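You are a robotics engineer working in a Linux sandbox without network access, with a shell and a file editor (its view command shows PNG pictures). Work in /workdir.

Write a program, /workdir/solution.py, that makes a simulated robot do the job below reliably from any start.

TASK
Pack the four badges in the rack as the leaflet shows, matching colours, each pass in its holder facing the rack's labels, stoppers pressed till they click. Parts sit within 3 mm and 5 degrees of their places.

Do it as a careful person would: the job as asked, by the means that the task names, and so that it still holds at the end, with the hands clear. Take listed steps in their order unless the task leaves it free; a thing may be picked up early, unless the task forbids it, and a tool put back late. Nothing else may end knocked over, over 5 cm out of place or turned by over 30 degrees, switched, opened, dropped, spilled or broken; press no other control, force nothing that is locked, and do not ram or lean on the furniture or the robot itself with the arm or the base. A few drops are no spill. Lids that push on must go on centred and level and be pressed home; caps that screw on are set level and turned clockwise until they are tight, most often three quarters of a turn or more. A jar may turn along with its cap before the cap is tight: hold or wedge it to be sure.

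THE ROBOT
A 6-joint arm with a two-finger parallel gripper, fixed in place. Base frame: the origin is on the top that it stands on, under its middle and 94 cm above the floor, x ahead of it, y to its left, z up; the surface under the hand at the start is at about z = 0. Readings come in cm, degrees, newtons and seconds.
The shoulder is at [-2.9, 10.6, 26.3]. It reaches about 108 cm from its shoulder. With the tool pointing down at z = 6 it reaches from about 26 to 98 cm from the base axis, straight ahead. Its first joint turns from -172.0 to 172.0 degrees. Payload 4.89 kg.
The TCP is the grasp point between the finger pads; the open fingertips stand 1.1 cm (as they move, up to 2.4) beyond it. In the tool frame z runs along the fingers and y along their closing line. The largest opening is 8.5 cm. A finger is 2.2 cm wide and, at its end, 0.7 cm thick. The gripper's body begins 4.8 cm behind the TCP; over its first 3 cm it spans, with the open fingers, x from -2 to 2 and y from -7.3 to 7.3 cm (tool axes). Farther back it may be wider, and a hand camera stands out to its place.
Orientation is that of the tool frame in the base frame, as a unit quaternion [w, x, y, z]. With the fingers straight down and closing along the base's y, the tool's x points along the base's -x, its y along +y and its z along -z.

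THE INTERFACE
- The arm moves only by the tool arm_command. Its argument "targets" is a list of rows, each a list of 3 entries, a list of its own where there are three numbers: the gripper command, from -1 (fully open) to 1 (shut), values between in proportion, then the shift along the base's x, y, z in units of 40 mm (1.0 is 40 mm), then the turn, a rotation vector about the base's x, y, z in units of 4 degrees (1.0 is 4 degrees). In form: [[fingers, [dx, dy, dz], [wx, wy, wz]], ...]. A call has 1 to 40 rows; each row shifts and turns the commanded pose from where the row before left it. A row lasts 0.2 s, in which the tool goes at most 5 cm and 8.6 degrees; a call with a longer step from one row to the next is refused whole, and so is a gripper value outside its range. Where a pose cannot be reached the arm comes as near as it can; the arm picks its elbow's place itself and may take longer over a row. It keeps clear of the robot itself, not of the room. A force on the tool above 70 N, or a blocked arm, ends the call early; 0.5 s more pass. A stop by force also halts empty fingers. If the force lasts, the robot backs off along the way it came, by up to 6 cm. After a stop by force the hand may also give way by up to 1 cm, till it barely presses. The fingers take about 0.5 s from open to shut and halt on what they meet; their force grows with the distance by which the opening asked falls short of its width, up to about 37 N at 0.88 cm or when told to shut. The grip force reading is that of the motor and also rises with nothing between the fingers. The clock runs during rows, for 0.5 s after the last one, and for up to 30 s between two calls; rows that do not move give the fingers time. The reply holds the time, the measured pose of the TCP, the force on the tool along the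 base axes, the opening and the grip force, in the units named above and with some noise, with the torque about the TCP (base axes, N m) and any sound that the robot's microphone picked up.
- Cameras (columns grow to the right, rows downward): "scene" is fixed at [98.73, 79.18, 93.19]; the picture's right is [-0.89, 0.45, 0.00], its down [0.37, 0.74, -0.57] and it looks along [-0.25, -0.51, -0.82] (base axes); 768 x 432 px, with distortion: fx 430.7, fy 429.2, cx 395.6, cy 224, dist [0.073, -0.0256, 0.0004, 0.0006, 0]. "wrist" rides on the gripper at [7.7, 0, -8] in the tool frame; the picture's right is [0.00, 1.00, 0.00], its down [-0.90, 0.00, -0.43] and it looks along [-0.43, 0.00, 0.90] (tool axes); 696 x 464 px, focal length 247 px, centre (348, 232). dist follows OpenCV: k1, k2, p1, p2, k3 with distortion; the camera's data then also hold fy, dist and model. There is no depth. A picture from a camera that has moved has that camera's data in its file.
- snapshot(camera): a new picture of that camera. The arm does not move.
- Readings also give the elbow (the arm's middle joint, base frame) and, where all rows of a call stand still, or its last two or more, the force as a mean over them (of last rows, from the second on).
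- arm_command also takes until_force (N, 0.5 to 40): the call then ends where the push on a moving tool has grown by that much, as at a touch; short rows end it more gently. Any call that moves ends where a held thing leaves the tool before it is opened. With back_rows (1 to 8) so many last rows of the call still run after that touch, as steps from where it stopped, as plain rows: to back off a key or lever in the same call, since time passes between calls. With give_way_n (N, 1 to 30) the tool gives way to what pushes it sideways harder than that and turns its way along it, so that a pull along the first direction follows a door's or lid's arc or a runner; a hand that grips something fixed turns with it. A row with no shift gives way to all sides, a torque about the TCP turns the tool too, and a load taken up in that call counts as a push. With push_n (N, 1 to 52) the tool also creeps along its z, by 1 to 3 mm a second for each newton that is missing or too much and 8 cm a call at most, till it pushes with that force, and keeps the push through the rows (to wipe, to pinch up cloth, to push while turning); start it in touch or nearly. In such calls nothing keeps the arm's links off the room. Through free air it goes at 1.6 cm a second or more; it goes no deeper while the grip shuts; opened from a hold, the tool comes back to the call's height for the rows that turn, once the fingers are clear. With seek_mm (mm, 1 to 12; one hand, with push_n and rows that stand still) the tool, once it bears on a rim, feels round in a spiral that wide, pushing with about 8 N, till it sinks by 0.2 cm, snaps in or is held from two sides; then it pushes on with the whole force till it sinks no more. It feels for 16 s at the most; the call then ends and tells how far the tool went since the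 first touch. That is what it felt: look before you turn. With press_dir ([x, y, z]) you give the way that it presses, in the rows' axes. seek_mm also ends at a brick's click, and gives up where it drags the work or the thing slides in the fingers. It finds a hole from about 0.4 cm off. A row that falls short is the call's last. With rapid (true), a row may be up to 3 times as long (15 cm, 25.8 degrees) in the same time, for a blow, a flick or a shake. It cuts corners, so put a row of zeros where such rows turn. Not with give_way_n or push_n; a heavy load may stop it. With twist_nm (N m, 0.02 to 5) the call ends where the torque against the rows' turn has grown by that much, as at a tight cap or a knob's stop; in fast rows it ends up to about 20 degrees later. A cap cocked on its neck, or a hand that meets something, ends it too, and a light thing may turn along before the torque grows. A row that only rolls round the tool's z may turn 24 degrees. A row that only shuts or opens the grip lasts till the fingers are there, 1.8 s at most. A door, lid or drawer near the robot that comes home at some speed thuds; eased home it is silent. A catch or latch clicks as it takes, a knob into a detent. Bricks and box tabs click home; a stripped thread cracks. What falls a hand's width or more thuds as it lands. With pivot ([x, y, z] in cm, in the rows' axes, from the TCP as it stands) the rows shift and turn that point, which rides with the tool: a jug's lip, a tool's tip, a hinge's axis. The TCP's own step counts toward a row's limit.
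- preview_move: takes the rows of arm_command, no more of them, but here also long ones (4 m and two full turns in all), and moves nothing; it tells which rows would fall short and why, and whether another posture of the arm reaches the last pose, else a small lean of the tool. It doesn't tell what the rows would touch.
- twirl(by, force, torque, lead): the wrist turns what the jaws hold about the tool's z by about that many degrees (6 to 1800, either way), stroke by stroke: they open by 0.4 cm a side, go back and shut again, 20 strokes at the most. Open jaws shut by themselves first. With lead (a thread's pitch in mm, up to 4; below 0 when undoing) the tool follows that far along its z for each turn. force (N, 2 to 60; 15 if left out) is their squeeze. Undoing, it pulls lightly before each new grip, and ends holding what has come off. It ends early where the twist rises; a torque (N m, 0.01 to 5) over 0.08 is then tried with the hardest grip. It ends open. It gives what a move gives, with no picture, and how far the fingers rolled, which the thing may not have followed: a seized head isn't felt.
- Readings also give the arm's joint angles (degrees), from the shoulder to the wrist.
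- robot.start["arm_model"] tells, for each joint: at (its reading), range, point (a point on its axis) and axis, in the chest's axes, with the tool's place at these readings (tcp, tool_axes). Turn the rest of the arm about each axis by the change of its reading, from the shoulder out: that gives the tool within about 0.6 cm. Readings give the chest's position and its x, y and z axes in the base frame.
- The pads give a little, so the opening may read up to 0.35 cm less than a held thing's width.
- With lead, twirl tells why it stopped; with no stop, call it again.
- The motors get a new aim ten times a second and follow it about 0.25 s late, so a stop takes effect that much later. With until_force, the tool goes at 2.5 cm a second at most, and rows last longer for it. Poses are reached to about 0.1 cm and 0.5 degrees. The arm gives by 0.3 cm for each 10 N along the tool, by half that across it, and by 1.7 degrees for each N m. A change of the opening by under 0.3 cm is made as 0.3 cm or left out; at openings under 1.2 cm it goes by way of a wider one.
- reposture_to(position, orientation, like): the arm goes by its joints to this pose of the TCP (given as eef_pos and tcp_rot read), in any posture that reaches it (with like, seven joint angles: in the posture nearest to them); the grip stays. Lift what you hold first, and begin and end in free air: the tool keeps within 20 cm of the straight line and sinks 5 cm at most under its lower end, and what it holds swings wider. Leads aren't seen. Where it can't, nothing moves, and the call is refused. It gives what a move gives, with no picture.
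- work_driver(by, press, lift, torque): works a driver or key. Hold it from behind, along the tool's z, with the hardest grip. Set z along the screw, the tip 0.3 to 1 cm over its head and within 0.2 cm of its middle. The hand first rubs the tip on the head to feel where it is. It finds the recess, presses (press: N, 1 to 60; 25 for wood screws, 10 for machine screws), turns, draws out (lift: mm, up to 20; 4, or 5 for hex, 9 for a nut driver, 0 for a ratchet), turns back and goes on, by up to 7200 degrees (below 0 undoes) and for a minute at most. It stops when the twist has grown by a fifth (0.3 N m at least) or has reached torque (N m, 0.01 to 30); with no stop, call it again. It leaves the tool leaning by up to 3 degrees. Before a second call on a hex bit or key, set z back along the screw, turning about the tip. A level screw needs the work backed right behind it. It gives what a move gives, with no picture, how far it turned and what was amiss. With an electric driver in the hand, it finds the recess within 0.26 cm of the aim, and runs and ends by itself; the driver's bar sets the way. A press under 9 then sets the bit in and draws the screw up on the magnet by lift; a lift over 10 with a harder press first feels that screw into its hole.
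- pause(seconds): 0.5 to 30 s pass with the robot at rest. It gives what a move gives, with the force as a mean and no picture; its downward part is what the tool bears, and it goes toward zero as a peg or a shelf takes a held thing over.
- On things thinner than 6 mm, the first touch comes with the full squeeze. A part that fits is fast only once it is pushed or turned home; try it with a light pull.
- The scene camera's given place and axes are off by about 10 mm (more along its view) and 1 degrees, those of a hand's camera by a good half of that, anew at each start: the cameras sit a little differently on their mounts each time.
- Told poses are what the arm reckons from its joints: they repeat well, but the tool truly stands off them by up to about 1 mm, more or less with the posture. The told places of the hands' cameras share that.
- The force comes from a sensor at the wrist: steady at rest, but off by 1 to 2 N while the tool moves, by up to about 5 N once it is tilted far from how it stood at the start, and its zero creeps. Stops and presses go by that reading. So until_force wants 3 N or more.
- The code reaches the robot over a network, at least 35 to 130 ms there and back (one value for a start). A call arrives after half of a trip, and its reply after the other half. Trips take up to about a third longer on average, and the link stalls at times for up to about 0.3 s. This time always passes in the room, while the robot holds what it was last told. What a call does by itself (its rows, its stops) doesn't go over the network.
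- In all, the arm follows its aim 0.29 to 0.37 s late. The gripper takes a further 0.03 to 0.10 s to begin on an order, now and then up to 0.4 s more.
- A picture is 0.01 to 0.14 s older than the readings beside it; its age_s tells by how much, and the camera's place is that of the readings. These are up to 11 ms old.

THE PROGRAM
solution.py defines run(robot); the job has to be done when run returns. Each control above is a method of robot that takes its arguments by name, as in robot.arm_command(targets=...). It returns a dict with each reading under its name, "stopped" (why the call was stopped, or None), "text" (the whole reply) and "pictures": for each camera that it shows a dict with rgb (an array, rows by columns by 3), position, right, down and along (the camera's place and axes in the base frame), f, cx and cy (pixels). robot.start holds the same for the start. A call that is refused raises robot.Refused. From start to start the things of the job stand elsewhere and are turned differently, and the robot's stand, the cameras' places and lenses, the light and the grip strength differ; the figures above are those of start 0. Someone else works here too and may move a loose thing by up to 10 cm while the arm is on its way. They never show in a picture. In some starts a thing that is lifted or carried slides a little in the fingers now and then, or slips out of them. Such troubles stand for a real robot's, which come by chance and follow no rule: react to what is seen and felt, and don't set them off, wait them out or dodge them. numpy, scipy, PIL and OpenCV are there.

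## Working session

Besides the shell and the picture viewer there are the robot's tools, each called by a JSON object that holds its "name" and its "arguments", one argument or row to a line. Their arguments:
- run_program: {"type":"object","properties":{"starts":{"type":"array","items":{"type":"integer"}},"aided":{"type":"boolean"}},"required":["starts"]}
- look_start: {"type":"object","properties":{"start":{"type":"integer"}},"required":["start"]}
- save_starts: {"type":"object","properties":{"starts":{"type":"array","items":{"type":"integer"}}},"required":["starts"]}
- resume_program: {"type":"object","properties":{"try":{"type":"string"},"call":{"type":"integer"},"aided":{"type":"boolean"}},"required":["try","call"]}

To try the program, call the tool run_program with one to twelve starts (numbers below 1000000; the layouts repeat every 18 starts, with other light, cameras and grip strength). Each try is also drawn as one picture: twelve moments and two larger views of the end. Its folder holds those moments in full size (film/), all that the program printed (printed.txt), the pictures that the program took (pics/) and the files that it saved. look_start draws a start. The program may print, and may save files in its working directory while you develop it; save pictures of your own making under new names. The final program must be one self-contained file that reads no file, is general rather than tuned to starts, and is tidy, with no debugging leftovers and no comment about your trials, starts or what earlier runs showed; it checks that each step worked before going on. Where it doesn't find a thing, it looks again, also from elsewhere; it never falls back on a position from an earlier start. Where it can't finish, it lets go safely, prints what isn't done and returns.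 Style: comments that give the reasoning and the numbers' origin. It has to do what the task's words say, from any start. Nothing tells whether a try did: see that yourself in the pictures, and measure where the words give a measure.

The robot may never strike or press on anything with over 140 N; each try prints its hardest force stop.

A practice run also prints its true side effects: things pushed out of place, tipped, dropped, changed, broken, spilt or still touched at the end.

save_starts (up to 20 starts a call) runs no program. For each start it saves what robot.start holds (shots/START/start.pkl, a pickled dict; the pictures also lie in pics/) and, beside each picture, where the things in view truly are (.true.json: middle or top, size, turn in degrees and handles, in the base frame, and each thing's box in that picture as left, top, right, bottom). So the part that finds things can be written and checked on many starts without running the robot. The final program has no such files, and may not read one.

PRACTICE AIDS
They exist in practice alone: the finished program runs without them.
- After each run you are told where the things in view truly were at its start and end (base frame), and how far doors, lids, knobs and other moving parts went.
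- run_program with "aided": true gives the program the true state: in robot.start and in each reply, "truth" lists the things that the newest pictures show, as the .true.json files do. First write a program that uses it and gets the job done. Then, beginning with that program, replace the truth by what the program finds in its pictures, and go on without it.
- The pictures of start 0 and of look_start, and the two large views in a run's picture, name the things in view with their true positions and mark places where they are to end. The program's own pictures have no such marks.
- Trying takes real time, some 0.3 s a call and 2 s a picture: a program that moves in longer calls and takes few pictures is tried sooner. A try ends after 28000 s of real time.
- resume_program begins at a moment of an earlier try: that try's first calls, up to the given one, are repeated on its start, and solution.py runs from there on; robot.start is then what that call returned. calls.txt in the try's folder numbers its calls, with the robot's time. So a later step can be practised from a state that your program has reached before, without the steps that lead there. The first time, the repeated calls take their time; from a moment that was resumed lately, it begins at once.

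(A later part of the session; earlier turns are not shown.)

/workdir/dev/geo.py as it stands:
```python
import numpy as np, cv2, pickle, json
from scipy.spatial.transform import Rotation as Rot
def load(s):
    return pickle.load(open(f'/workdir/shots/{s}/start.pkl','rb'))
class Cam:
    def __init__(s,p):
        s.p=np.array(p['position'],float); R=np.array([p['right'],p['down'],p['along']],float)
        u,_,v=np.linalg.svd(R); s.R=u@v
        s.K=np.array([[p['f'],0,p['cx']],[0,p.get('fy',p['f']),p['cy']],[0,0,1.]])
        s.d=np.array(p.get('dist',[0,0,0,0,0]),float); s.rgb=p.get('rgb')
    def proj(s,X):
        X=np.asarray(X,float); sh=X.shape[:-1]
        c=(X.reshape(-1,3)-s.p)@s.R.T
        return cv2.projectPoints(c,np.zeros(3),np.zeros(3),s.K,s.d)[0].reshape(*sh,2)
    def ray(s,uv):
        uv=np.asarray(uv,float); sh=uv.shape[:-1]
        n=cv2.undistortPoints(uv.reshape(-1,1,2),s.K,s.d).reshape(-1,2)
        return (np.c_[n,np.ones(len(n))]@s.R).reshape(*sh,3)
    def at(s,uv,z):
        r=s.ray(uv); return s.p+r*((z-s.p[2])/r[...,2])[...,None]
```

{"name": "run_program", "arguments": {
  "starts": [0,1,2,3,4,5,6,7,8],
  "aided": true
}}

```text
start 0: the program ran to its end; ended at 18 s after 13 calls; force stops 0; side effects: none; picture: runs/012_start0/film.png
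truly, at the start (base frame, cm): clear badge sleeve middle [78.4, -9.5, 6.8], turned 91.0 degrees; orange lanyard bundle middle [62.5, 59.4, 6.2], turned 97.0 degrees; visitor pass middle [71.5, 48.5, 5.3], turned 87.0 degrees; clear badge sleeve middle [78.1, 1.1, 6.8], turned 91.0 degrees; black lanyard bundle middle [70.9, 60.4, 6.2], turned 97.0 degrees; staff pass middle [65.5, 48.8, 5.3], turned 87.0 degrees; clear badge sleeve middle [70.8, -9.7, 6.8], turned 91.0 degrees; blue lanyard bundle middle [61.4, 69.0, 6.2], turned 97.0 degrees; contractor pass middle [71.1, 40.9, 5.3], turned 87.0 degrees; clear badge sleeve middle [70.5, 0.9, 6.8], turned 91.0 degrees; green lanyard bundle middle [69.8, 69.9, 6.2], turned 97.0 degrees; press pass middle [65.3, 41.2, 5.3], turned 87.0 degrees; sleeve stopper middle [58.9, 48.8, 0.9], turned -118.0 degrees; sleeve stopper middle [52.9, 3.4, 0.9], turned 103.0 degrees; sleeve stopper middle [60.2, 23.7, 0.9], turned -83.0 degrees; sleeve stopper middle [70.1, 18.6, 0.9], turned 31.0 degrees
truly, at the end (base frame, cm): clear badge sleeve middle [78.4, -9.5, 6.8], turned 91.0 degrees; orange lanyard bundle middle [62.5, 59.4, 6.2], turned 97.0 degrees; visitor pass middle [71.5, 48.5, 5.3], turned 87.0 degrees; clear badge sleeve middle [78.1, 1.1, 6.8], turned 91.0 degrees; black lanyard bundle middle [70.9, 60.4, 6.2], turned 97.0 degrees; staff pass middle [65.5, 48.8, 5.3], turned 87.0 degrees; clear badge sleeve middle [70.8, -9.7, 6.8], turned 91.0 degrees; blue lanyard bundle middle [61.4, 69.0, 6.2], turned 97.0 degrees; contractor pass middle [71.1, 40.9, 5.3], turned 87.0 degrees; clear badge sleeve middle [70.5, 0.9, 6.8], turned 91.0 degrees; green lanyard bundle middle [69.8, 69.9, 6.2], turned 97.0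 degrees; press pass middle [65.3, 41.2, 5.3], turned 87.0 degrees; sleeve stopper middle [58.9, 48.8, 0.9], turned -118.0 degrees; sleeve stopper middle [52.9, 3.4, 0.9], turned 103.0 degrees; sleeve stopper middle [60.2, 23.7, 0.9], turned -83.0 degrees; sleeve stopper middle [70.1, 18.6, 0.9], turned 31.0 degrees
j [ 6. 52. 58.] [6.01, 51.95, 58.02] F [0.9, 0.3, -0.2] [-0.03, 0.12, 0.0] w 8.51 0.1  {'mean force': [-0.15, 0.36, -0.01]}
look w4 [ 6.   51.92 58.03] [ 0.   -0.08  0.03]
j [42.77 36.77 58.  ] [42.76, 36.8, 58.02] F [-0.4, 0.4, -0.1] [-0.06, -0.04, 0.01] w 8.51 0.0  {'mean force': [0.26, -0.14, 0.09]}
look w3 [42.77 36.76 58.03] [-0.   -0.01  0.03]
j [58.  0. 58.] [57.97, -0.0, 58.0] F [0.2, 0.9, -0.1] [-0.13, 0.06, -0.01] w 8.51 0.1  {'mean force': [0.09, -0.08, -0.17]}
look w2 [ 5.796e+01 -1.000e-02  5.803e+01] [-0.04 -0.01  0.03]
j [ 42.77 -36.77  58.  ] [42.74, -36.76, 57.99] F [0.5, 0.7, 0.2] [-0.1, 0.09, 0.0] w 8.51 0.1  {'mean force': [0.02, 0.27, 0.02]}
look w1 [ 42.72 -36.76  58.  ] [-0.05  0.01 -0.  ]
j [  6. -52.  58.] [6.0, -51.98, 57.98] F [0.6, 0.5, -0.1] [-0.07, 0.1, 0.01] w 8.51 0.1  {'mean force': [-0.25, 0.6, 0.09]}
look w0 [  5.98 -51.98  57.99] [-0.02  0.02 -0.01]

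start 1: the program ran to its end; ended at 21 s after 13 calls; force stops 0; side effects: none; picture: runs/012_start1/film.png
truly, at the start (base frame, cm): clear badge sleeve middle [69.7, -20.5, 6.8], turned 64.0 degrees; orange lanyard bundle middle [82.3, 47.5, 6.2], turned 96.0 degrees; visitor pass middle [65.9, 25.2, 5.3], turned 89.0 degrees; clear badge sleeve middle [74.4, -11.0, 6.8], turned 64.0 degrees; black lanyard bundle middle [90.6, 48.5, 6.2], turned 96.0 degrees; staff pass middle [59.9, 25.3, 5.3], turned 89.0 degrees; clear badge sleeve middle [62.9, -17.1, 6.8], turned 64.0 degrees; blue lanyard bundle middle [81.2, 57.1, 6.2], turned 96.0 degrees; contractor pass middle [65.7, 17.6, 5.3], turned 89.0 degrees; clear badge sleeve middle [67.6, -7.6, 6.8], turned 64.0 degrees; green lanyard bundle middle [89.5, 58.0, 6.2], turned 96.0 degrees; press pass middle [60.0, 17.7, 5.3], turned 89.0 degrees; sleeve stopper middle [77.1, 16.9, 0.9], turned -115.0 degrees; sleeve stopper middle [95.2, 7.2, 0.9], turned -112.0 degrees; sleeve stopper middle [63.7, 5.3, 0.9], turned -82.0 degrees; sleeve stopper middle [74.9, 5.1, 0.9], turned 33.0 degrees
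truly, at the end (base frame, cm): clear badge sleeve middle [69.7, -20.5, 6.8], turned 64.0 degrees; orange lanyard bundle middle [82.3, 47.5, 6.2], turned 96.0 degrees; visitor pass middle [65.9, 25.2, 5.3], turned 89.0 degrees; clear badge sleeve middle [74.4, -11.0, 6.8], turned 64.0 degrees; black lanyard bundle middle [90.6, 48.5, 6.2], turned 96.0 degrees; staff pass middle [59.9, 25.3, 5.3], turned 89.0 degrees; clear badge sleeve middle [62.9, -17.1, 6.8], turned 64.0 degrees; blue lanyard bundle middle [81.2, 57.1, 6.2], turned 96.0 degrees; contractor pass middle [65.7, 17.6, 5.3], turned 89.0 degrees; clear badge sleeve middle [67.6, -7.6, 6.8], turned 64.0 degrees; green lanyard bundle middle [89.5, 58.0, 6.2], turned 96.0 degrees; press pass middle [60.0, 17.7, 5.3], turned 89.0 degrees; sleeve stopper middle [77.1, 16.9, 0.9], turned -115.0 degrees; sleeve stopper middle [95.2, 7.2, 0.9], turned -112.0 degrees; sleeve stopper middle [63.7, 5.3, 0.9], turned -82.0 degrees; sleeve stopper middle [74.9, 5.1, 0.9], turned 33.0 degrees
j [  6. -52.  58.] [6.0, -51.99, 58.04] F [0.8, -0.2, 0.2] [0.02, 0.11, 0.02] w 8.51 0.1  {'mean force': [0.05, 0.02, 0.33]}
look w0 [  6.   -51.98  58.05] [-0.    0.02  0.05]
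j [ 42.77 -36.77  58.  ] [42.76, -36.72, 58.02] F [-0.2, -0.3, 0.6] [0.04, -0.03, 0.01] w 8.51 0.0  {'mean force': [0.46, 0.14, 0.39]}
look w1 [ 42.71 -36.71  58.04] [-0.06  0.06  0.04]
j [58.  0. 58.] [58.01, -0.01, 57.97] F [0.4, -0.5, 0.0] [0.06, 0.07, -0.01] w 8.51 0.0  {'mean force': [0.52, 0.37, -0.04]}
look w2 [58.    0.   57.97] [-0.    0.   -0.03]
j [42.77 36.77 58.  ] [42.75, 36.75, 58.06] F [0.4, -0.2, -0.1] [0.03, 0.06, -0.01] w 8.51 0.1  {'mean force': [-0.17, 0.33, -0.2]}
look w3 [42.73 36.75 58.05] [-0.04 -0.02  0.05]
j [ 6. 52. 58.] [5.99, 52.01, 58.05] F [0.6, -0.2, 0.3] [0.02, 0.08, 0.02] w 8.51 0.0  {'mean force': [-0.49, -0.02, 0.23]}
look w4 [ 5.96 51.99 58.03] [-0.04 -0.01  0.03]

start 2: the program ran to its end; ended at 22 s after 13 calls; force stops 0; side effects: none; picture: runs/012_start2/film.png
truly, at the start (base frame, cm): clear badge sleeve middle [103.5, 6.9, 6.8], turned 115.0 degrees; orange lanyard bundle middle [52.4, 59.2, 6.2], turned 155.0 degrees; visitor pass middle [59.7, 40.2, 5.3], turned 136.0 degrees; clear badge sleeve middle [99.0, 16.5, 6.8], turned 115.0 degrees; black lanyard bundle middle [56.0, 66.7, 6.2], turned 155.0 degrees; staff pass middle [55.5, 35.9, 5.3], turned 136.0 degrees; clear badge sleeve middle [96.7, 3.7, 6.8], turned 115.0 degrees; blue lanyard bundle middle [43.7, 63.3, 6.2], turned 155.0 degrees; contractor pass middle [65.1, 34.9, 5.3], turned 136.0 degrees; clear badge sleeve middle [92.2, 13.3, 6.8], turned 115.0 degrees; green lanyard bundle middle [47.3, 70.9, 6.2], turned 155.0 degrees; press pass middle [61.1, 30.8, 5.3], turned 136.0 degrees; sleeve stopper middle [73.4, 12.1, 0.9], turned -94.0 degrees; sleeve stopper middle [79.2, 2.3, 0.9], turned 41.0 degrees; sleeve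 stopper middle [68.9, 25.9, 0.9], turned -173.0 degrees; sleeve stopper middle [60.9, 17.9, 0.9], turned -20.0 degrees
truly, at the end (base frame, cm): clear badge sleeve middle [103.5, 6.9, 6.8], turned 115.0 degrees; orange lanyard bundle middle [52.4, 59.2, 6.2], turned 155.0 degrees; visitor pass middle [59.7, 40.2, 5.3], turned 136.0 degrees; clear badge sleeve middle [99.0, 16.5, 6.8], turned 115.0 degrees; black lanyard bundle middle [56.0, 66.7, 6.2], turned 155.0 degrees; staff pass middle [55.5, 35.9, 5.3], turned 136.0 degrees; clear badge sleeve middle [96.7, 3.7, 6.8], turned 115.0 degrees; blue lanyard bundle middle [43.7, 63.3, 6.2], turned 155.0 degrees; contractor pass middle [65.1, 34.9, 5.3], turned 136.0 degrees; clear badge sleeve middle [92.2, 13.3, 6.8], turned 115.0 degrees; green lanyard bundle middle [47.3, 70.9, 6.2], turned 155.0 degrees; press pass middle [61.1, 30.8, 5.3], turned 136.0 degrees; sleeve stopper middle [73.4, 12.1, 0.9], turned -94.0 degrees; sleeve stopper middle [79.2, 2.3, 0.9], turned 41.0 degrees; sleeve stopper middle [68.9, 25.9, 0.9], turned -173.0 degrees; sleeve stopper middle [60.9, 17.9, 0.9], turned -20.0 degrees
j [  6. -52.  58.] [6.0, -51.95, 57.99] F [0.3, 0.0, 0.1] [0.01, 0.05, 0.0] w 8.52 0.1  {'mean force': [-0.19, -0.08, 0.09]}
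look w0 [  5.97 -51.97  58.01] [-0.03  0.03  0.01]
j [ 42.77 -36.77  58.  ] [42.72, -36.73, 57.97] F [-0.1, -0.2, -0.3] [0.05, 0.0, -0.01] w 8.52 0.0  {'mean force': [0.34, 0.32, -0.19]}
look w1 [ 42.71 -36.74  57.97] [-0.06  0.03 -0.03]
j [58.  0. 58.] [58.02, 0.04, 58.01] F [0.1, -0.4, -0.1] [0.06, 0.02, 0.0] w 8.52 0.2  {'mean force': [-0.19, 0.25, -0.09]}
look w2 [58.01 -0.   58.03] [ 0.01 -0.    0.03]
j [42.77 36.77 58.  ] [42.74, 36.78, 57.98] F [0.7, -0.7, -0.1] [0.11, 0.11, 0.0] w 8.52 0.1  {'mean force': [0.14, -0.12, -0.12]}
look w3 [42.73 36.76 57.97] [-0.04 -0.01 -0.03]
j [ 6. 52. 58.] [5.91, 52.0, 58.01] F [0.6, 0.4, 0.0] [-0.05, 0.09, 0.01] w 8.52 0.0  {'mean force': [-0.45, 0.26, -0.06]}
look w4 [ 5.94 51.97 58.  ] [-0.06 -0.03  0.  ]

start 3: the program ran to its end; ended at 22 s after 13 calls; force stops 0; side effects: none; picture: runs/012_start3/film.png
truly, at the start (base frame, cm): clear badge sleeve middle [68.7, -61.6, 6.8], turned 106.0 degrees; orange lanyard bundle middle [64.1, 8.4, 6.2], turned 91.0 degrees; visitor pass middle [65.6, -2.4, 5.3], turned 87.0 degrees; clear badge sleeve middle [65.8, -51.4, 6.8], turned 106.0 degrees; black lanyard bundle middle [72.5, 8.6, 6.2], turned 91.0 degrees; staff pass middle [59.6, -2.1, 5.3], turned 87.0 degrees; clear badge sleeve middle [61.4, -63.7, 6.8], turned 106.0 degrees; blue lanyard bundle middle [63.8, 18.0, 6.2], turned 91.0 degrees; contractor pass middle [65.2, -10.0, 5.3], turned 87.0 degrees; clear badge sleeve middle [58.4, -53.5, 6.8], turned 106.0 degrees; green lanyard bundle middle [72.2, 18.2, 6.2], turned 91.0 degrees; press pass middle [59.5, -9.7, 5.3], turned 87.0 degrees; sleeve stopper middle [64.0, -33.9, 0.9], turned 0.0 degrees; sleeve stopper middle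 [50.5, -12.5, 0.9], turned -29.0 degrees; sleeve stopper middle [52.1, -21.5, 0.9], turned -59.0 degrees; sleeve stopper middle [83.4, -66.8, 0.9], turned -179.0 degrees
truly, at the end (base frame, cm): clear badge sleeve middle [68.7, -61.6, 6.8], turned 106.0 degrees; orange lanyard bundle middle [64.1, 8.4, 6.2], turned 91.0 degrees; visitor pass middle [65.6, -2.4, 5.3], turned 87.0 degrees; clear badge sleeve middle [65.8, -51.4, 6.8], turned 106.0 degrees; black lanyard bundle middle [72.5, 8.6, 6.2], turned 91.0 degrees; staff pass middle [59.6, -2.1, 5.3], turned 87.0 degrees; clear badge sleeve middle [61.4, -63.7, 6.8], turned 106.0 degrees; blue lanyard bundle middle [63.8, 18.0, 6.2], turned 91.0 degrees; contractor pass middle [65.2, -10.0, 5.3], turned 87.0 degrees; clear badge sleeve middle [58.4, -53.5, 6.8], turned 106.0 degrees; green lanyard bundle middle [72.2, 18.2, 6.2], turned 91.0 degrees; press pass middle [59.5, -9.7, 5.3], turned 87.0 degrees; sleeve stopper middle [64.0, -33.9, 0.9], turned 0.0 degrees; sleeve stopper middle [50.5, -12.5, 0.9], turned -29.0 degrees; sleeve stopper middle [52.1, -21.5, 0.9], turned -59.0 degrees; sleeve stopper middle [83.4, -66.8, 0.9], turned -179.0 degrees
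j [  6. -52.  58.] [5.97, -51.96, 58.05] F [0.8, 0.0, -0.1] [0.01, 0.11, 0.0] w 8.51 0.1  {'mean force': [0.27, -0.32, 0.1]}
look w0 [  6.01 -51.97  58.07] [0.01 0.03 0.07]
j [ 42.77 -36.77  58.  ] [42.75, -36.69, 58.04] F [-0.1, -0.7, -0.3] [0.09, -0.04, -0.01] w 8.51 0.1  {'mean force': [0.76, -0.02, 0.01]}
look w1 [ 42.74 -36.73  58.04] [-0.03  0.04  0.04]
j [58.  0. 58.] [57.97, 0.08, 58.04] F [0.7, -0.5, 0.3] [0.07, 0.07, 0.0] w 8.51 0.0  {'mean force': [0.38, 0.43, 0.18]}
look w2 [5.798e+01 5.000e-02 5.806e+01] [-0.02  0.05  0.06]
j [42.77 36.77 58.  ] [42.76, 36.79, 58.03] F [0.3, 0.1, 0.0] [-0.01, 0.03, 0.0] w 8.51 0.1  {'mean force': [-0.03, 0.4, 0.27]}
look w3 [42.76 36.77 58.06] [-0.01  0.    0.06]
j [ 6. 52. 58.] [5.98, 51.97, 58.02] F [1.1, -0.3, 0.5] [0.04, 0.15, 0.01] w 8.51 0.0  {'mean force': [0.08, -0.2, 0.16]}
look w4 [ 6.   51.97 58.04] [-0.   -0.03  0.04]

start 4: the program ran to its end; ended at 21 s after 13 calls; force stops 0; side effects: none; picture: runs/012_start4/film.png
truly, at the start (base frame, cm): clear badge sleeve middle [92.2, -14.4, 6.8], turned 157.0 degrees; orange lanyard bundle middle [15.7, -40.4, 6.2], turned 166.0 degrees; visitor pass middle [27.7, -32.0, 5.3], turned -180.0 degrees; clear badge sleeve middle [82.4, -10.2, 6.8], turned 157.0 degrees; black lanyard bundle middle [17.8, -32.2, 6.2], turned 166.0 degrees; staff pass middle [27.7, -38.0, 5.3], turned -180.0 degrees; clear badge sleeve middle [89.2, -21.4, 6.8], turned 157.0 degrees; blue lanyard bundle middle [6.4, -38.0, 6.2], turned 166.0 degrees; contractor pass middle [35.3, -32.0, 5.3], turned -180.0 degrees; clear badge sleeve middle [79.4, -17.2, 6.8], turned 157.0 degrees; green lanyard bundle middle [8.5, -29.8, 6.2], turned 166.0 degrees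; press pass middle [35.3, -37.8, 5.3], turned -180.0 degrees; sleeve stopper middle [59.7, -36.2, 0.9], turned -20.0 degrees; sleeve stopper middle [85.1, -37.8, 0.9], turned 131.0 degrees; sleeve stopper middle [72.6, -34.6, 0.9], turned 36.0 degrees; sleeve stopper middle [48.8, -32.9, 0.9], turned -12.0 degrees
truly, at the end (base frame, cm): clear badge sleeve middle [92.2, -14.4, 6.8], turned 157.0 degrees; orange lanyard bundle middle [15.7, -40.4, 6.2], turned 166.0 degrees; visitor pass middle [27.7, -32.0, 5.3], turned -180.0 degrees; clear badge sleeve middle [82.4, -10.2, 6.8], turned 157.0 degrees; black lanyard bundle middle [17.8, -32.2, 6.2], turned 166.0 degrees; staff pass middle [27.7, -38.0, 5.3], turned -180.0 degrees; clear badge sleeve middle [89.2, -21.4, 6.8], turned 157.0 degrees; blue lanyard bundle middle [6.4, -38.0, 6.2], turned 166.0 degrees; contractor pass middle [35.3, -32.0, 5.3], turned -180.0 degrees; clear badge sleeve middle [79.4, -17.2, 6.8], turned 157.0 degrees; green lanyard bundle middle [8.5, -29.8, 6.2], turned 166.0 degrees; press pass middle [35.3, -37.8, 5.3], turned -180.0 degrees; sleeve stopper middle [59.7, -36.2, 0.9], turned -20.0 degrees; sleeve stopper middle [85.1, -37.8, 0.9], turned 131.0 degrees; sleeve stopper middle [72.6, -34.6, 0.9], turned 36.0 degrees; sleeve stopper middle [48.8, -32.9, 0.9], turned -12.0 degrees
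j [  6. -52.  58.] [6.14, -52.1, 58.05] F [0.2, -0.3, 0.1] [0.04, 0.02, 0.0] w 8.51 0.1  {'mean force': [0.02, -0.03, 0.25]}
look w0 [  6.23 -52.05  58.01] [ 0.23 -0.05  0.01]
j [ 42.77 -36.77  58.  ] [42.9, -36.8, 57.99] F [-0.3, 0.1, 0.0] [-0.02, -0.05, -0.01] w 8.51 0.1  {'mean force': [0.5, 0.53, 0.13]}
look w1 [ 42.94 -36.72  57.97] [ 0.17  0.05 -0.03]
j [58.  0. 58.] [58.13, -0.04, 57.96] F [0.0, 0.1, 0.3] [-0.03, 0.0, 0.0] w 8.51 0.0  {'mean force': [0.12, 0.68, -0.01]}
look w2 [58.15  0.06 57.93] [ 0.15  0.06 -0.07]
j [42.77 36.77 58.  ] [42.85, 36.76, 57.98] F [0.3, -0.2, 0.1] [0.05, 0.04, 0.01] w 8.51 0.1  {'mean force': [-0.29, 0.53, 0.28]}
look w3 [42.8  36.83 57.95] [ 0.03  0.06 -0.05]
j [ 6. 52. 58.] [6.1, 51.9, 57.97] F [0.0, 0.1, -0.2] [-0.01, 0.0, 0.01] w 8.51 0.2  {'mean force': [-0.73, 0.14, -0.2]}
look w4 [ 6.01 51.93 57.92] [ 0.01 -0.07 -0.08]

start 5: the program ran to its end; ended at 20 s after 13 calls; force stops 0; side effects: none; picture: runs/012_start5/film.png
truly, at the start (base frame, cm): clear badge sleeve middle [64.8, -58.4, 6.8], turned 70.0 degrees; orange lanyard bundle middle [98.3, 4.7, 6.2], turned 74.0 degrees; visitor pass middle [89.8, -3.8, 5.3], turned 64.0 degrees; clear badge sleeve middle [68.4, -48.5, 6.8], turned 70.0 degrees; black lanyard bundle middle [106.4, 2.4, 6.2], turned 74.0 degrees; staff pass middle [84.4, -1.2, 5.3], turned 64.0 degrees; clear badge sleeve middle [57.6, -55.8, 6.8], turned 70.0 degrees; blue lanyard bundle middle [100.9, 13.9, 6.2], turned 74.0 degrees; contractor pass middle [86.5, -10.6, 5.3], turned 64.0 degrees; clear badge sleeve middle [61.2, -45.9, 6.8], turned 70.0 degrees; green lanyard bundle middle [109.0, 11.7, 6.2], turned 74.0 degrees; press pass middle [81.3, -8.1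, 5.3], turned 64.0 degrees; sleeve stopper middle [59.8, -17.9, 0.9], turned 83.0 degrees; sleeve stopper middle [44.9, -31.2, 0.9], turned 59.0 degrees; sleeve stopper middle [77.0, 1.1, 0.9], turned -122.0 degrees; sleeve stopper middle [72.6, -15.7, 0.9], turned -175.0 degrees
truly, at the end (base frame, cm): clear badge sleeve middle [64.8, -58.4, 6.8], turned 70.0 degrees; orange lanyard bundle middle [98.3, 4.7, 6.2], turned 74.0 degrees; visitor pass middle [89.8, -3.8, 5.3], turned 64.0 degrees; clear badge sleeve middle [68.4, -48.5, 6.8], turned 70.0 degrees; black lanyard bundle middle [106.4, 2.4, 6.2], turned 74.0 degrees; staff pass middle [84.4, -1.2, 5.3], turned 64.0 degrees; clear badge sleeve middle [57.6, -55.8, 6.8], turned 70.0 degrees; blue lanyard bundle middle [100.9, 13.9, 6.2], turned 74.0 degrees; contractor pass middle [86.5, -10.6, 5.3], turned 64.0 degrees; clear badge sleeve middle [61.2, -45.9, 6.8], turned 70.0 degrees; green lanyard bundle middle [109.0, 11.7, 6.2], turned 74.0 degrees; press pass middle [81.3, -8.1, 5.3], turned 64.0 degrees; sleeve stopper middle [59.8, -17.9, 0.9], turned 83.0 degrees; sleeve stopper middle [44.9, -31.2, 0.9], turned 59.0 degrees; sleeve stopper middle [77.0, 1.1, 0.9], turned -122.0 degrees; sleeve stopper middle [72.6, -15.7, 0.9], turned -175.0 degrees
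j [ 6. 52. 58.] [5.93, 51.99, 58.02] F [-0.3, 0.0, 0.3] [0.02, -0.04, 0.01] w 8.53 0.0  {'mean force': [-0.73, 0.11, 0.23]}
look w4 [ 5.95 51.97 58.02] [-0.05 -0.03  0.02]
j [42.77 36.77 58.  ] [42.75, 36.74, 58.04] F [-0.3, 0.0, 0.1] [0.0, -0.04, 0.02] w 8.53 0.0  {'mean force': [0.2, -0.26, 0.2]}
look w3 [42.76 36.74 58.04] [-0.01 -0.03  0.04]
j [58.  0. 58.] [57.99, 0.0, 58.01] F [-0.2, 0.3, 0.1] [-0.04, -0.02, 0.01] w 8.53 0.0  {'mean force': [-0.21, -0.51, 0.11]}
look w2 [ 5.799e+01 -2.000e-02  5.800e+01] [-0.01 -0.02 -0.  ]
j [ 42.77 -36.77  58.  ] [42.76, -36.77, 57.99] F [-0.2, -0.1, 0.1] [0.02, -0.03, 0.03] w 8.53 0.1  {'mean force': [-0.68, -0.56, 0.25]}
look w1 [ 42.73 -36.76  57.99] [-0.04  0.01 -0.01]
j [  6. -52.  58.] [5.97, -51.94, 57.99] F [-0.4, -0.3, 0.6] [0.05, -0.06, 0.02] w 8.53 0.1  {'mean force': [-0.95, -0.27, 0.21]}
look w0 [  5.96 -51.95  57.97] [-0.04  0.05 -0.03]

start 6: the program ran to its end; ended at 21 s after 13 calls; force stops 0; side effects: none; picture: runs/012_start6/film.png
truly, at the start (base frame, cm): clear badge sleeve middle [73.0, -14.2, 6.8], turned 90.0 degrees; orange lanyard bundle middle [66.4, 54.5, 6.2], turned 103.0 degrees; visitor pass middle [58.6, 38.8, 5.3], turned 54.0 degrees; clear badge sleeve middle [73.0, -3.6, 6.8], turned 90.0 degrees; black lanyard bundle middle [74.6, 56.4, 6.2], turned 103.0 degrees; staff pass middle [53.7, 42.2, 5.3], turned 54.0 degrees; clear badge sleeve middle [65.4, -14.2, 6.8], turned 90.0 degrees; blue lanyard bundle middle [64.3, 63.9, 6.2], turned 103.0 degrees; contractor pass middle [54.2, 32.6, 5.3], turned 54.0 degrees; clear badge sleeve middle [65.4, -3.6, 6.8], turned 90.0 degrees; green lanyard bundle middle [72.5, 65.7, 6.2], turned 103.0 degrees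; press pass middle [49.5, 35.9, 5.3], turned 54.0 degrees; sleeve stopper middle [60.3, 22.1, 0.9], turned 128.0 degrees; sleeve stopper middle [54.3, -7.9, 0.9], turned 3.0 degrees; sleeve stopper middle [50.7, 4.8, 0.9], turned -92.0 degrees; sleeve stopper middle [90.0, -4.3, 0.9], turned 38.0 degrees
truly, at the end (base frame, cm): clear badge sleeve middle [73.0, -14.2, 6.8], turned 90.0 degrees; orange lanyard bundle middle [66.4, 54.5, 6.2], turned 103.0 degrees; visitor pass middle [58.6, 38.8, 5.3], turned 54.0 degrees; clear badge sleeve middle [73.0, -3.6, 6.8], turned 90.0 degrees; black lanyard bundle middle [74.6, 56.4, 6.2], turned 103.0 degrees; staff pass middle [53.7, 42.2, 5.3], turned 54.0 degrees; clear badge sleeve middle [65.4, -14.2, 6.8], turned 90.0 degrees; blue lanyard bundle middle [64.3, 63.9, 6.2], turned 103.0 degrees; contractor pass middle [54.2, 32.6, 5.3], turned 54.0 degrees; clear badge sleeve middle [65.4, -3.6, 6.8], turned 90.0 degrees; green lanyard bundle middle [72.5, 65.7, 6.2], turned 103.0 degrees; press pass middle [49.5, 35.9, 5.3], turned 54.0 degrees; sleeve stopper middle [60.3, 22.1, 0.9], turned 128.0 degrees; sleeve stopper middle [54.3, -7.9, 0.9], turned 3.0 degrees; sleeve stopper middle [50.7, 4.8, 0.9], turned -92.0 degrees; sleeve stopper middle [90.0, -4.3, 0.9], turned 38.0 degrees
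j [  6. -52.  58.] [5.95, -52.0, 58.02] F [0.7, 0.7, -0.1] [-0.11, 0.12, 0.0] w 8.53 0.0  {'mean force': [0.12, 0.63, -0.05]}
look w0 [  5.95 -51.97  58.04] [-0.05  0.03  0.04]
j [ 42.77 -36.77  58.  ] [42.73, -36.69, 58.0] F [0.2, 0.3, -0.2] [-0.05, 0.03, 0.0] w 8.53 0.1  {'mean force': [0.71, 0.42, -0.02]}
look w1 [ 42.74 -36.7   58.02] [-0.03  0.07  0.02]
j [58.  0. 58.] [58.0, 0.06, 58.03] F [0.8, 0.1, 0.6] [-0.02, 0.11, 0.0] w 8.53 0.0  {'mean force': [0.16, 1.07, 0.2]}
look w2 [5.799e+01 2.000e-02 5.805e+01] [-0.01  0.02  0.05]
j [42.77 36.77 58.  ] [42.69, 36.77, 58.03] F [0.1, -0.3, 0.1] [0.05, 0.02, -0.01] w 8.53 0.1  {'mean force': [-0.38, 0.71, 0.13]}
look w3 [42.7  36.76 58.  ] [-0.07 -0.01  0.  ]
j [ 6. 52. 58.] [5.94, 52.04, 58.02] F [0.2, 0.9, -0.1] [-0.11, 0.03, 0.0] w 8.53 0.0  {'mean force': [-0.26, 0.56, -0.16]}
look w4 [ 5.97 52.   58.01] [-0.03  0.    0.01]

start 7: the program ran to its end; ended at 18 s after 13 calls; force stops 0; side effects: none; picture: runs/012_start7/film.png
truly, at the start (base frame, cm): clear badge sleeve middle [100.0, 10.1, 6.8], turned 121.0 degrees; orange lanyard bundle middle [52.5, 66.6, 6.2], turned 130.0 degrees; visitor pass middle [47.7, 46.7, 5.3], turned 149.0 degrees; clear badge sleeve middle [94.5, 19.2, 6.8], turned 121.0 degrees; black lanyard bundle middle [59.0, 71.9, 6.2], turned 130.0 degrees; staff pass middle [44.6, 41.5, 5.3], turned 149.0 degrees; clear badge sleeve middle [93.5, 6.2, 6.8], turned 121.0 degrees; blue lanyard bundle middle [46.4, 74.0, 6.2], turned 130.0 degrees; contractor pass middle [54.2, 42.8, 5.3], turned 149.0 degrees; clear badge sleeve middle [88.0, 15.3, 6.8], turned 121.0 degrees; green lanyard bundle middle [52.8, 79.3, 6.2], turned 130.0 degrees; press pass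 middle [51.3, 37.9, 5.3], turned 149.0 degrees; sleeve stopper middle [67.7, 22.2, 0.9], turned 81.0 degrees; sleeve stopper middle [63.7, 31.2, 0.9], turned -84.0 degrees; sleeve stopper middle [78.9, 22.5, 0.9], turned -120.0 degrees; sleeve stopper middle [98.4, 42.3, 0.9], turned 50.0 degrees
truly, at the end (base frame, cm): clear badge sleeve middle [100.0, 10.1, 6.8], turned 121.0 degrees; orange lanyard bundle middle [52.5, 66.6, 6.2], turned 130.0 degrees; visitor pass middle [47.7, 46.7, 5.3], turned 149.0 degrees; clear badge sleeve middle [94.5, 19.2, 6.8], turned 121.0 degrees; black lanyard bundle middle [59.0, 71.9, 6.2], turned 130.0 degrees; staff pass middle [44.6, 41.5, 5.3], turned 149.0 degrees; clear badge sleeve middle [93.5, 6.2, 6.8], turned 121.0 degrees; blue lanyard bundle middle [46.4, 74.0, 6.2], turned 130.0 degrees; contractor pass middle [54.2, 42.8, 5.3], turned 149.0 degrees; clear badge sleeve middle [88.0, 15.3, 6.8], turned 121.0 degrees; green lanyard bundle middle [52.8, 79.3, 6.2], turned 130.0 degrees; press pass middle [51.3, 37.9, 5.3], turned 149.0 degrees; sleeve stopper middle [67.7, 22.2, 0.9], turned 81.0 degrees; sleeve stopper middle [63.7, 31.2, 0.9], turned -84.0 degrees; sleeve stopper middle [78.9, 22.5, 0.9], turned -120.0 degrees; sleeve stopper middle [98.4, 42.3, 0.9], turned 50.0 degrees
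j [ 6. 52. 58.] [6.01, 52.06, 57.99] F [0.2, -0.3, 0.0] [0.05, 0.03, 0.0] w 8.51 0.1  {'mean force': [-0.39, -0.07, 0.15]}
look w4 [ 6.02 52.03 58.  ] [ 0.02  0.03 -0.  ]
j [42.77 36.77 58.  ] [42.79, 36.8, 58.05] F [-0.2, 0.3, -0.2] [-0.04, -0.02, 0.01] w 8.51 0.2  {'mean force': [0.24, -0.26, -0.3]}
look w3 [42.79 36.75 58.05] [ 0.02 -0.02  0.05]
j [58.  0. 58.] [58.02, 0.01, 58.03] F [0.4, 0.0, -0.3] [0.0, 0.08, 0.0] w 8.51 0.1  {'mean force': [0.28, -0.89, -0.22]}
look w2 [ 5.799e+01 -2.000e-02  5.805e+01] [-0.01 -0.02  0.05]
j [ 42.77 -36.77  58.  ] [42.74, -36.75, 58.04] F [0.0, 0.3, -0.4] [-0.05, 0.0, 0.0] w 8.51 0.1  {'mean force': [-0.35, -0.47, -0.28]}
look w1 [ 42.72 -36.75  58.07] [-0.05  0.02  0.07]
j [  6. -52.  58.] [5.97, -51.97, 58.03] F [0.6, 0.0, -0.1] [0.01, 0.1, 0.0] w 8.51 0.1  {'mean force': [-0.21, -0.03, -0.29]}
look w0 [  5.95 -51.95  58.02] [-0.05  0.05  0.02]

start 8: the program ran to its end; ended at 20 s after 13 calls; force stops 0; side effects: none; picture: runs/012_start8/film.png
truly, at the start (base frame, cm): clear badge sleeve middle [78.0, -22.3, 6.8], turned 84.0 degrees; orange lanyard bundle middle [67.3, 50.5, 6.2], turned 77.0 degrees; visitor pass middle [74.5, 36.1, 5.3], turned 99.0 degrees; clear badge sleeve middle [79.1, -11.7, 6.8], turned 84.0 degrees; black lanyard bundle middle [75.5, 48.6, 6.2], turned 77.0 degrees; staff pass middle [68.6, 35.2, 5.3], turned 99.0 degrees; clear badge sleeve middle [70.4, -21.5, 6.8], turned 84.0 degrees; blue lanyard bundle middle [69.5, 59.9, 6.2], turned 77.0 degrees; contractor pass middle [75.7, 28.6, 5.3], turned 99.0 degrees; clear badge sleeve middle [71.5, -11.0, 6.8], turned 84.0 degrees; green lanyard bundle middle [77.7, 58.0, 6.2], turned 77.0 degrees; press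 pass middle [70.0, 27.7, 5.3], turned 99.0 degrees; sleeve stopper middle [61.1, 4.5, 0.9], turned 159.0 degrees; sleeve stopper middle [62.7, -5.2, 0.9], turned -111.0 degrees; sleeve stopper middle [91.4, -19.4, 0.9], turned 81.0 degrees; sleeve stopper middle [60.3, 19.3, 0.9], turned 74.0 degrees
truly, at the end (base frame, cm): clear badge sleeve middle [78.0, -22.3, 6.8], turned 84.0 degrees; orange lanyard bundle middle [67.3, 50.5, 6.2], turned 77.0 degrees; visitor pass middle [74.5, 36.1, 5.3], turned 99.0 degrees; clear badge sleeve middle [79.1, -11.7, 6.8], turned 84.0 degrees; black lanyard bundle middle [75.5, 48.6, 6.2], turned 77.0 degrees; staff pass middle [68.6, 35.2, 5.3], turned 99.0 degrees; clear badge sleeve middle [70.4, -21.5, 6.8], turned 84.0 degrees; blue lanyard bundle middle [69.5, 59.9, 6.2], turned 77.0 degrees; contractor pass middle [75.7, 28.6, 5.3], turned 99.0 degrees; clear badge sleeve middle [71.5, -11.0, 6.8], turned 84.0 degrees; green lanyard bundle middle [77.7, 58.0, 6.2], turned 77.0 degrees; press pass middle [70.0, 27.7, 5.3], turned 99.0 degrees; sleeve stopper middle [61.1, 4.5, 0.9], turned 159.0 degrees; sleeve stopper middle [62.7, -5.2, 0.9], turned -111.0 degrees; sleeve stopper middle [91.4, -19.4, 0.9], turned 81.0 degrees; sleeve stopper middle [60.3, 19.3, 0.9], turned 74.0 degrees
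j [ 6. 52. 58.] [6.01, 51.98, 57.93] F [0.3, -0.5, -0.3] [0.08, 0.05, -0.01] w 8.52 0.1  {'mean force': [-0.5, -0.3, 0.13]}
look w4 [ 6.03 51.97 57.92] [ 0.03 -0.03 -0.08]
j [42.77 36.77 58.  ] [42.77, 36.79, 57.91] F [-0.4, 0.0, 0.0] [-0.01, -0.05, -0.01] w 8.52 0.1  {'mean force': [0.2, -0.62, -0.09]}
look w3 [42.75 36.75 57.94] [-0.02 -0.02 -0.06]
j [58.  0. 58.] [58.02, -0.02, 57.94] F [0.0, 0.1, -0.1] [-0.01, 0.02, 0.0] w 8.52 0.0  {'mean force': [0.08, -0.69, -0.04]}
look w2 [ 5.800e+01 -5.000e-02  5.795e+01] [-0.   -0.05 -0.05]
j [ 42.77 -36.77  58.  ] [42.71, -36.75, 57.98] F [0.7, -0.1, 0.0] [0.01, 0.12, -0.01] w 8.52 0.1  {'mean force': [0.05, -0.5, -0.11]}
look w1 [ 42.69 -36.75  57.99] [-0.08  0.02 -0.01]
j [  6. -52.  58.] [5.97, -51.98, 57.93] F [0.6, -0.4, 0.1] [0.07, 0.08, -0.01] w 8.52 0.2  {'mean force': [-0.22, -0.13, -0.05]}
look w0 [  5.98 -52.02  57.95] [-0.02 -0.02 -0.05]
```

```bash
cd /workdir; python -c "
import sys; sys.path.insert(0,'dev')
from geo import *
np.set_printoptions(precision=3,suppress=True)
_a=np.radians(25.45)
CR=np.array([[0,1,0],[-np.cos(_a),0,-np.sin(_a)],[-np.sin(_a),0,np.cos(_a)]])
for s in range(18):
    o=load(s); p=o['pictures']['wrist']; m=o['arm_model']
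    R=np.array([p['right'],p['down'],p['along']]).T@CR
    Rm=np.array(m['tool_axes']).T
    print(s,R.T@(np.array(p['position'])-o['eef_pos']),R.T@(np.array(p['position'])-m['tcp']-[0,0,26.3]),Rot.from_matrix(Rm.T@R).as_rotvec(degrees=True))
"; sed -i 's/^        if tag or o\[.stopped.\] or ex: print/        if o["stopped"]: print/; s/^            print(.look.*$//' solution.py; grep -n print solution.py
```

```text
0 [ 7.704 -0.03  -7.966] [ 7.694 -0.03  -7.956] [-0.007 -0.004  0.065]
1 [ 7.714  0.02  -7.967] [ 7.724  0.    -7.957] [-0.05   0.04   0.003]
2 [ 7.712 -0.005 -7.968] [ 7.702  0.005 -7.958] [-0.028  0.026 -0.087]
3 [ 7.675 -0.017 -7.964] [ 7.685 -0.017 -7.954] [ 0.105  0.033 -0.103]
4 [ 7.816  0.063 -7.924] [ 7.796  0.053 -7.924] [-0.068  0.023 -0.055]
5 [ 7.679 -0.025 -7.972] [ 7.679 -0.005 -7.972] [-0.04  -0.051 -0.014]
6 [ 7.675 -0.034 -7.965] [ 7.655 -0.034 -7.965] [ 0.028 -0.036  0.086]
7 [ 7.703 -0.035 -7.947] [ 7.703 -0.025 -7.957] [ 0.024 -0.015  0.035]
8 [ 7.687 -0.02  -7.944] [ 7.697 -0.02  -7.954] [0.041 0.054 0.077]
9 [ 7.673  0.012 -7.956] [ 7.693 -0.008 -7.976] [-0.068  0.031  0.025]
10 [ 7.659 -0.001 -7.982] [ 7.669 -0.011 -7.982] [ 0.072 -0.039  0.048]
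11 [ 7.692 -0.011 -7.949] [ 7.682  0.009 -7.949] [ 0.053 -0.002  0.057]
12 [ 7.705  0.001 -7.944] [ 7.695 -0.019 -7.934] [ 0.024 -0.043 -0.008]
13 [ 7.703  0.005 -7.967] [ 7.693  0.005 -7.957] [-0.009 -0.02  -0.01 ]
14 [ 7.682 -0.006 -7.927] [ 7.692  0.014 -7.957] [-0.058 -0.051 -0.026]
15 [ 7.701  0.009 -7.948] [ 7.701  0.009 -7.948] [ 0.018 -0.005 -0.033]
16 [ 7.739 -0.031 -7.961] [ 7.719 -0.031 -7.961] [-0.052 -0.011  0.088]
17 [ 7.701  0.023 -7.968] [ 7.701  0.023 -7.968] [-0.06   0.018 -0.062]
32:        if o["stopped"]: print(tag,None if p is None else np.round(p,2),o['eef_pos'],'F',o['wrist_force'],o['ft_torque'],'w',o['width'],o['grasp_force'],o['stopped'] or '',ex or '')
38:        if name in t['name']: print('   ',t['name'],t['centre'],t['yaw'],t['tilt'],t['foot_top_z'])
```

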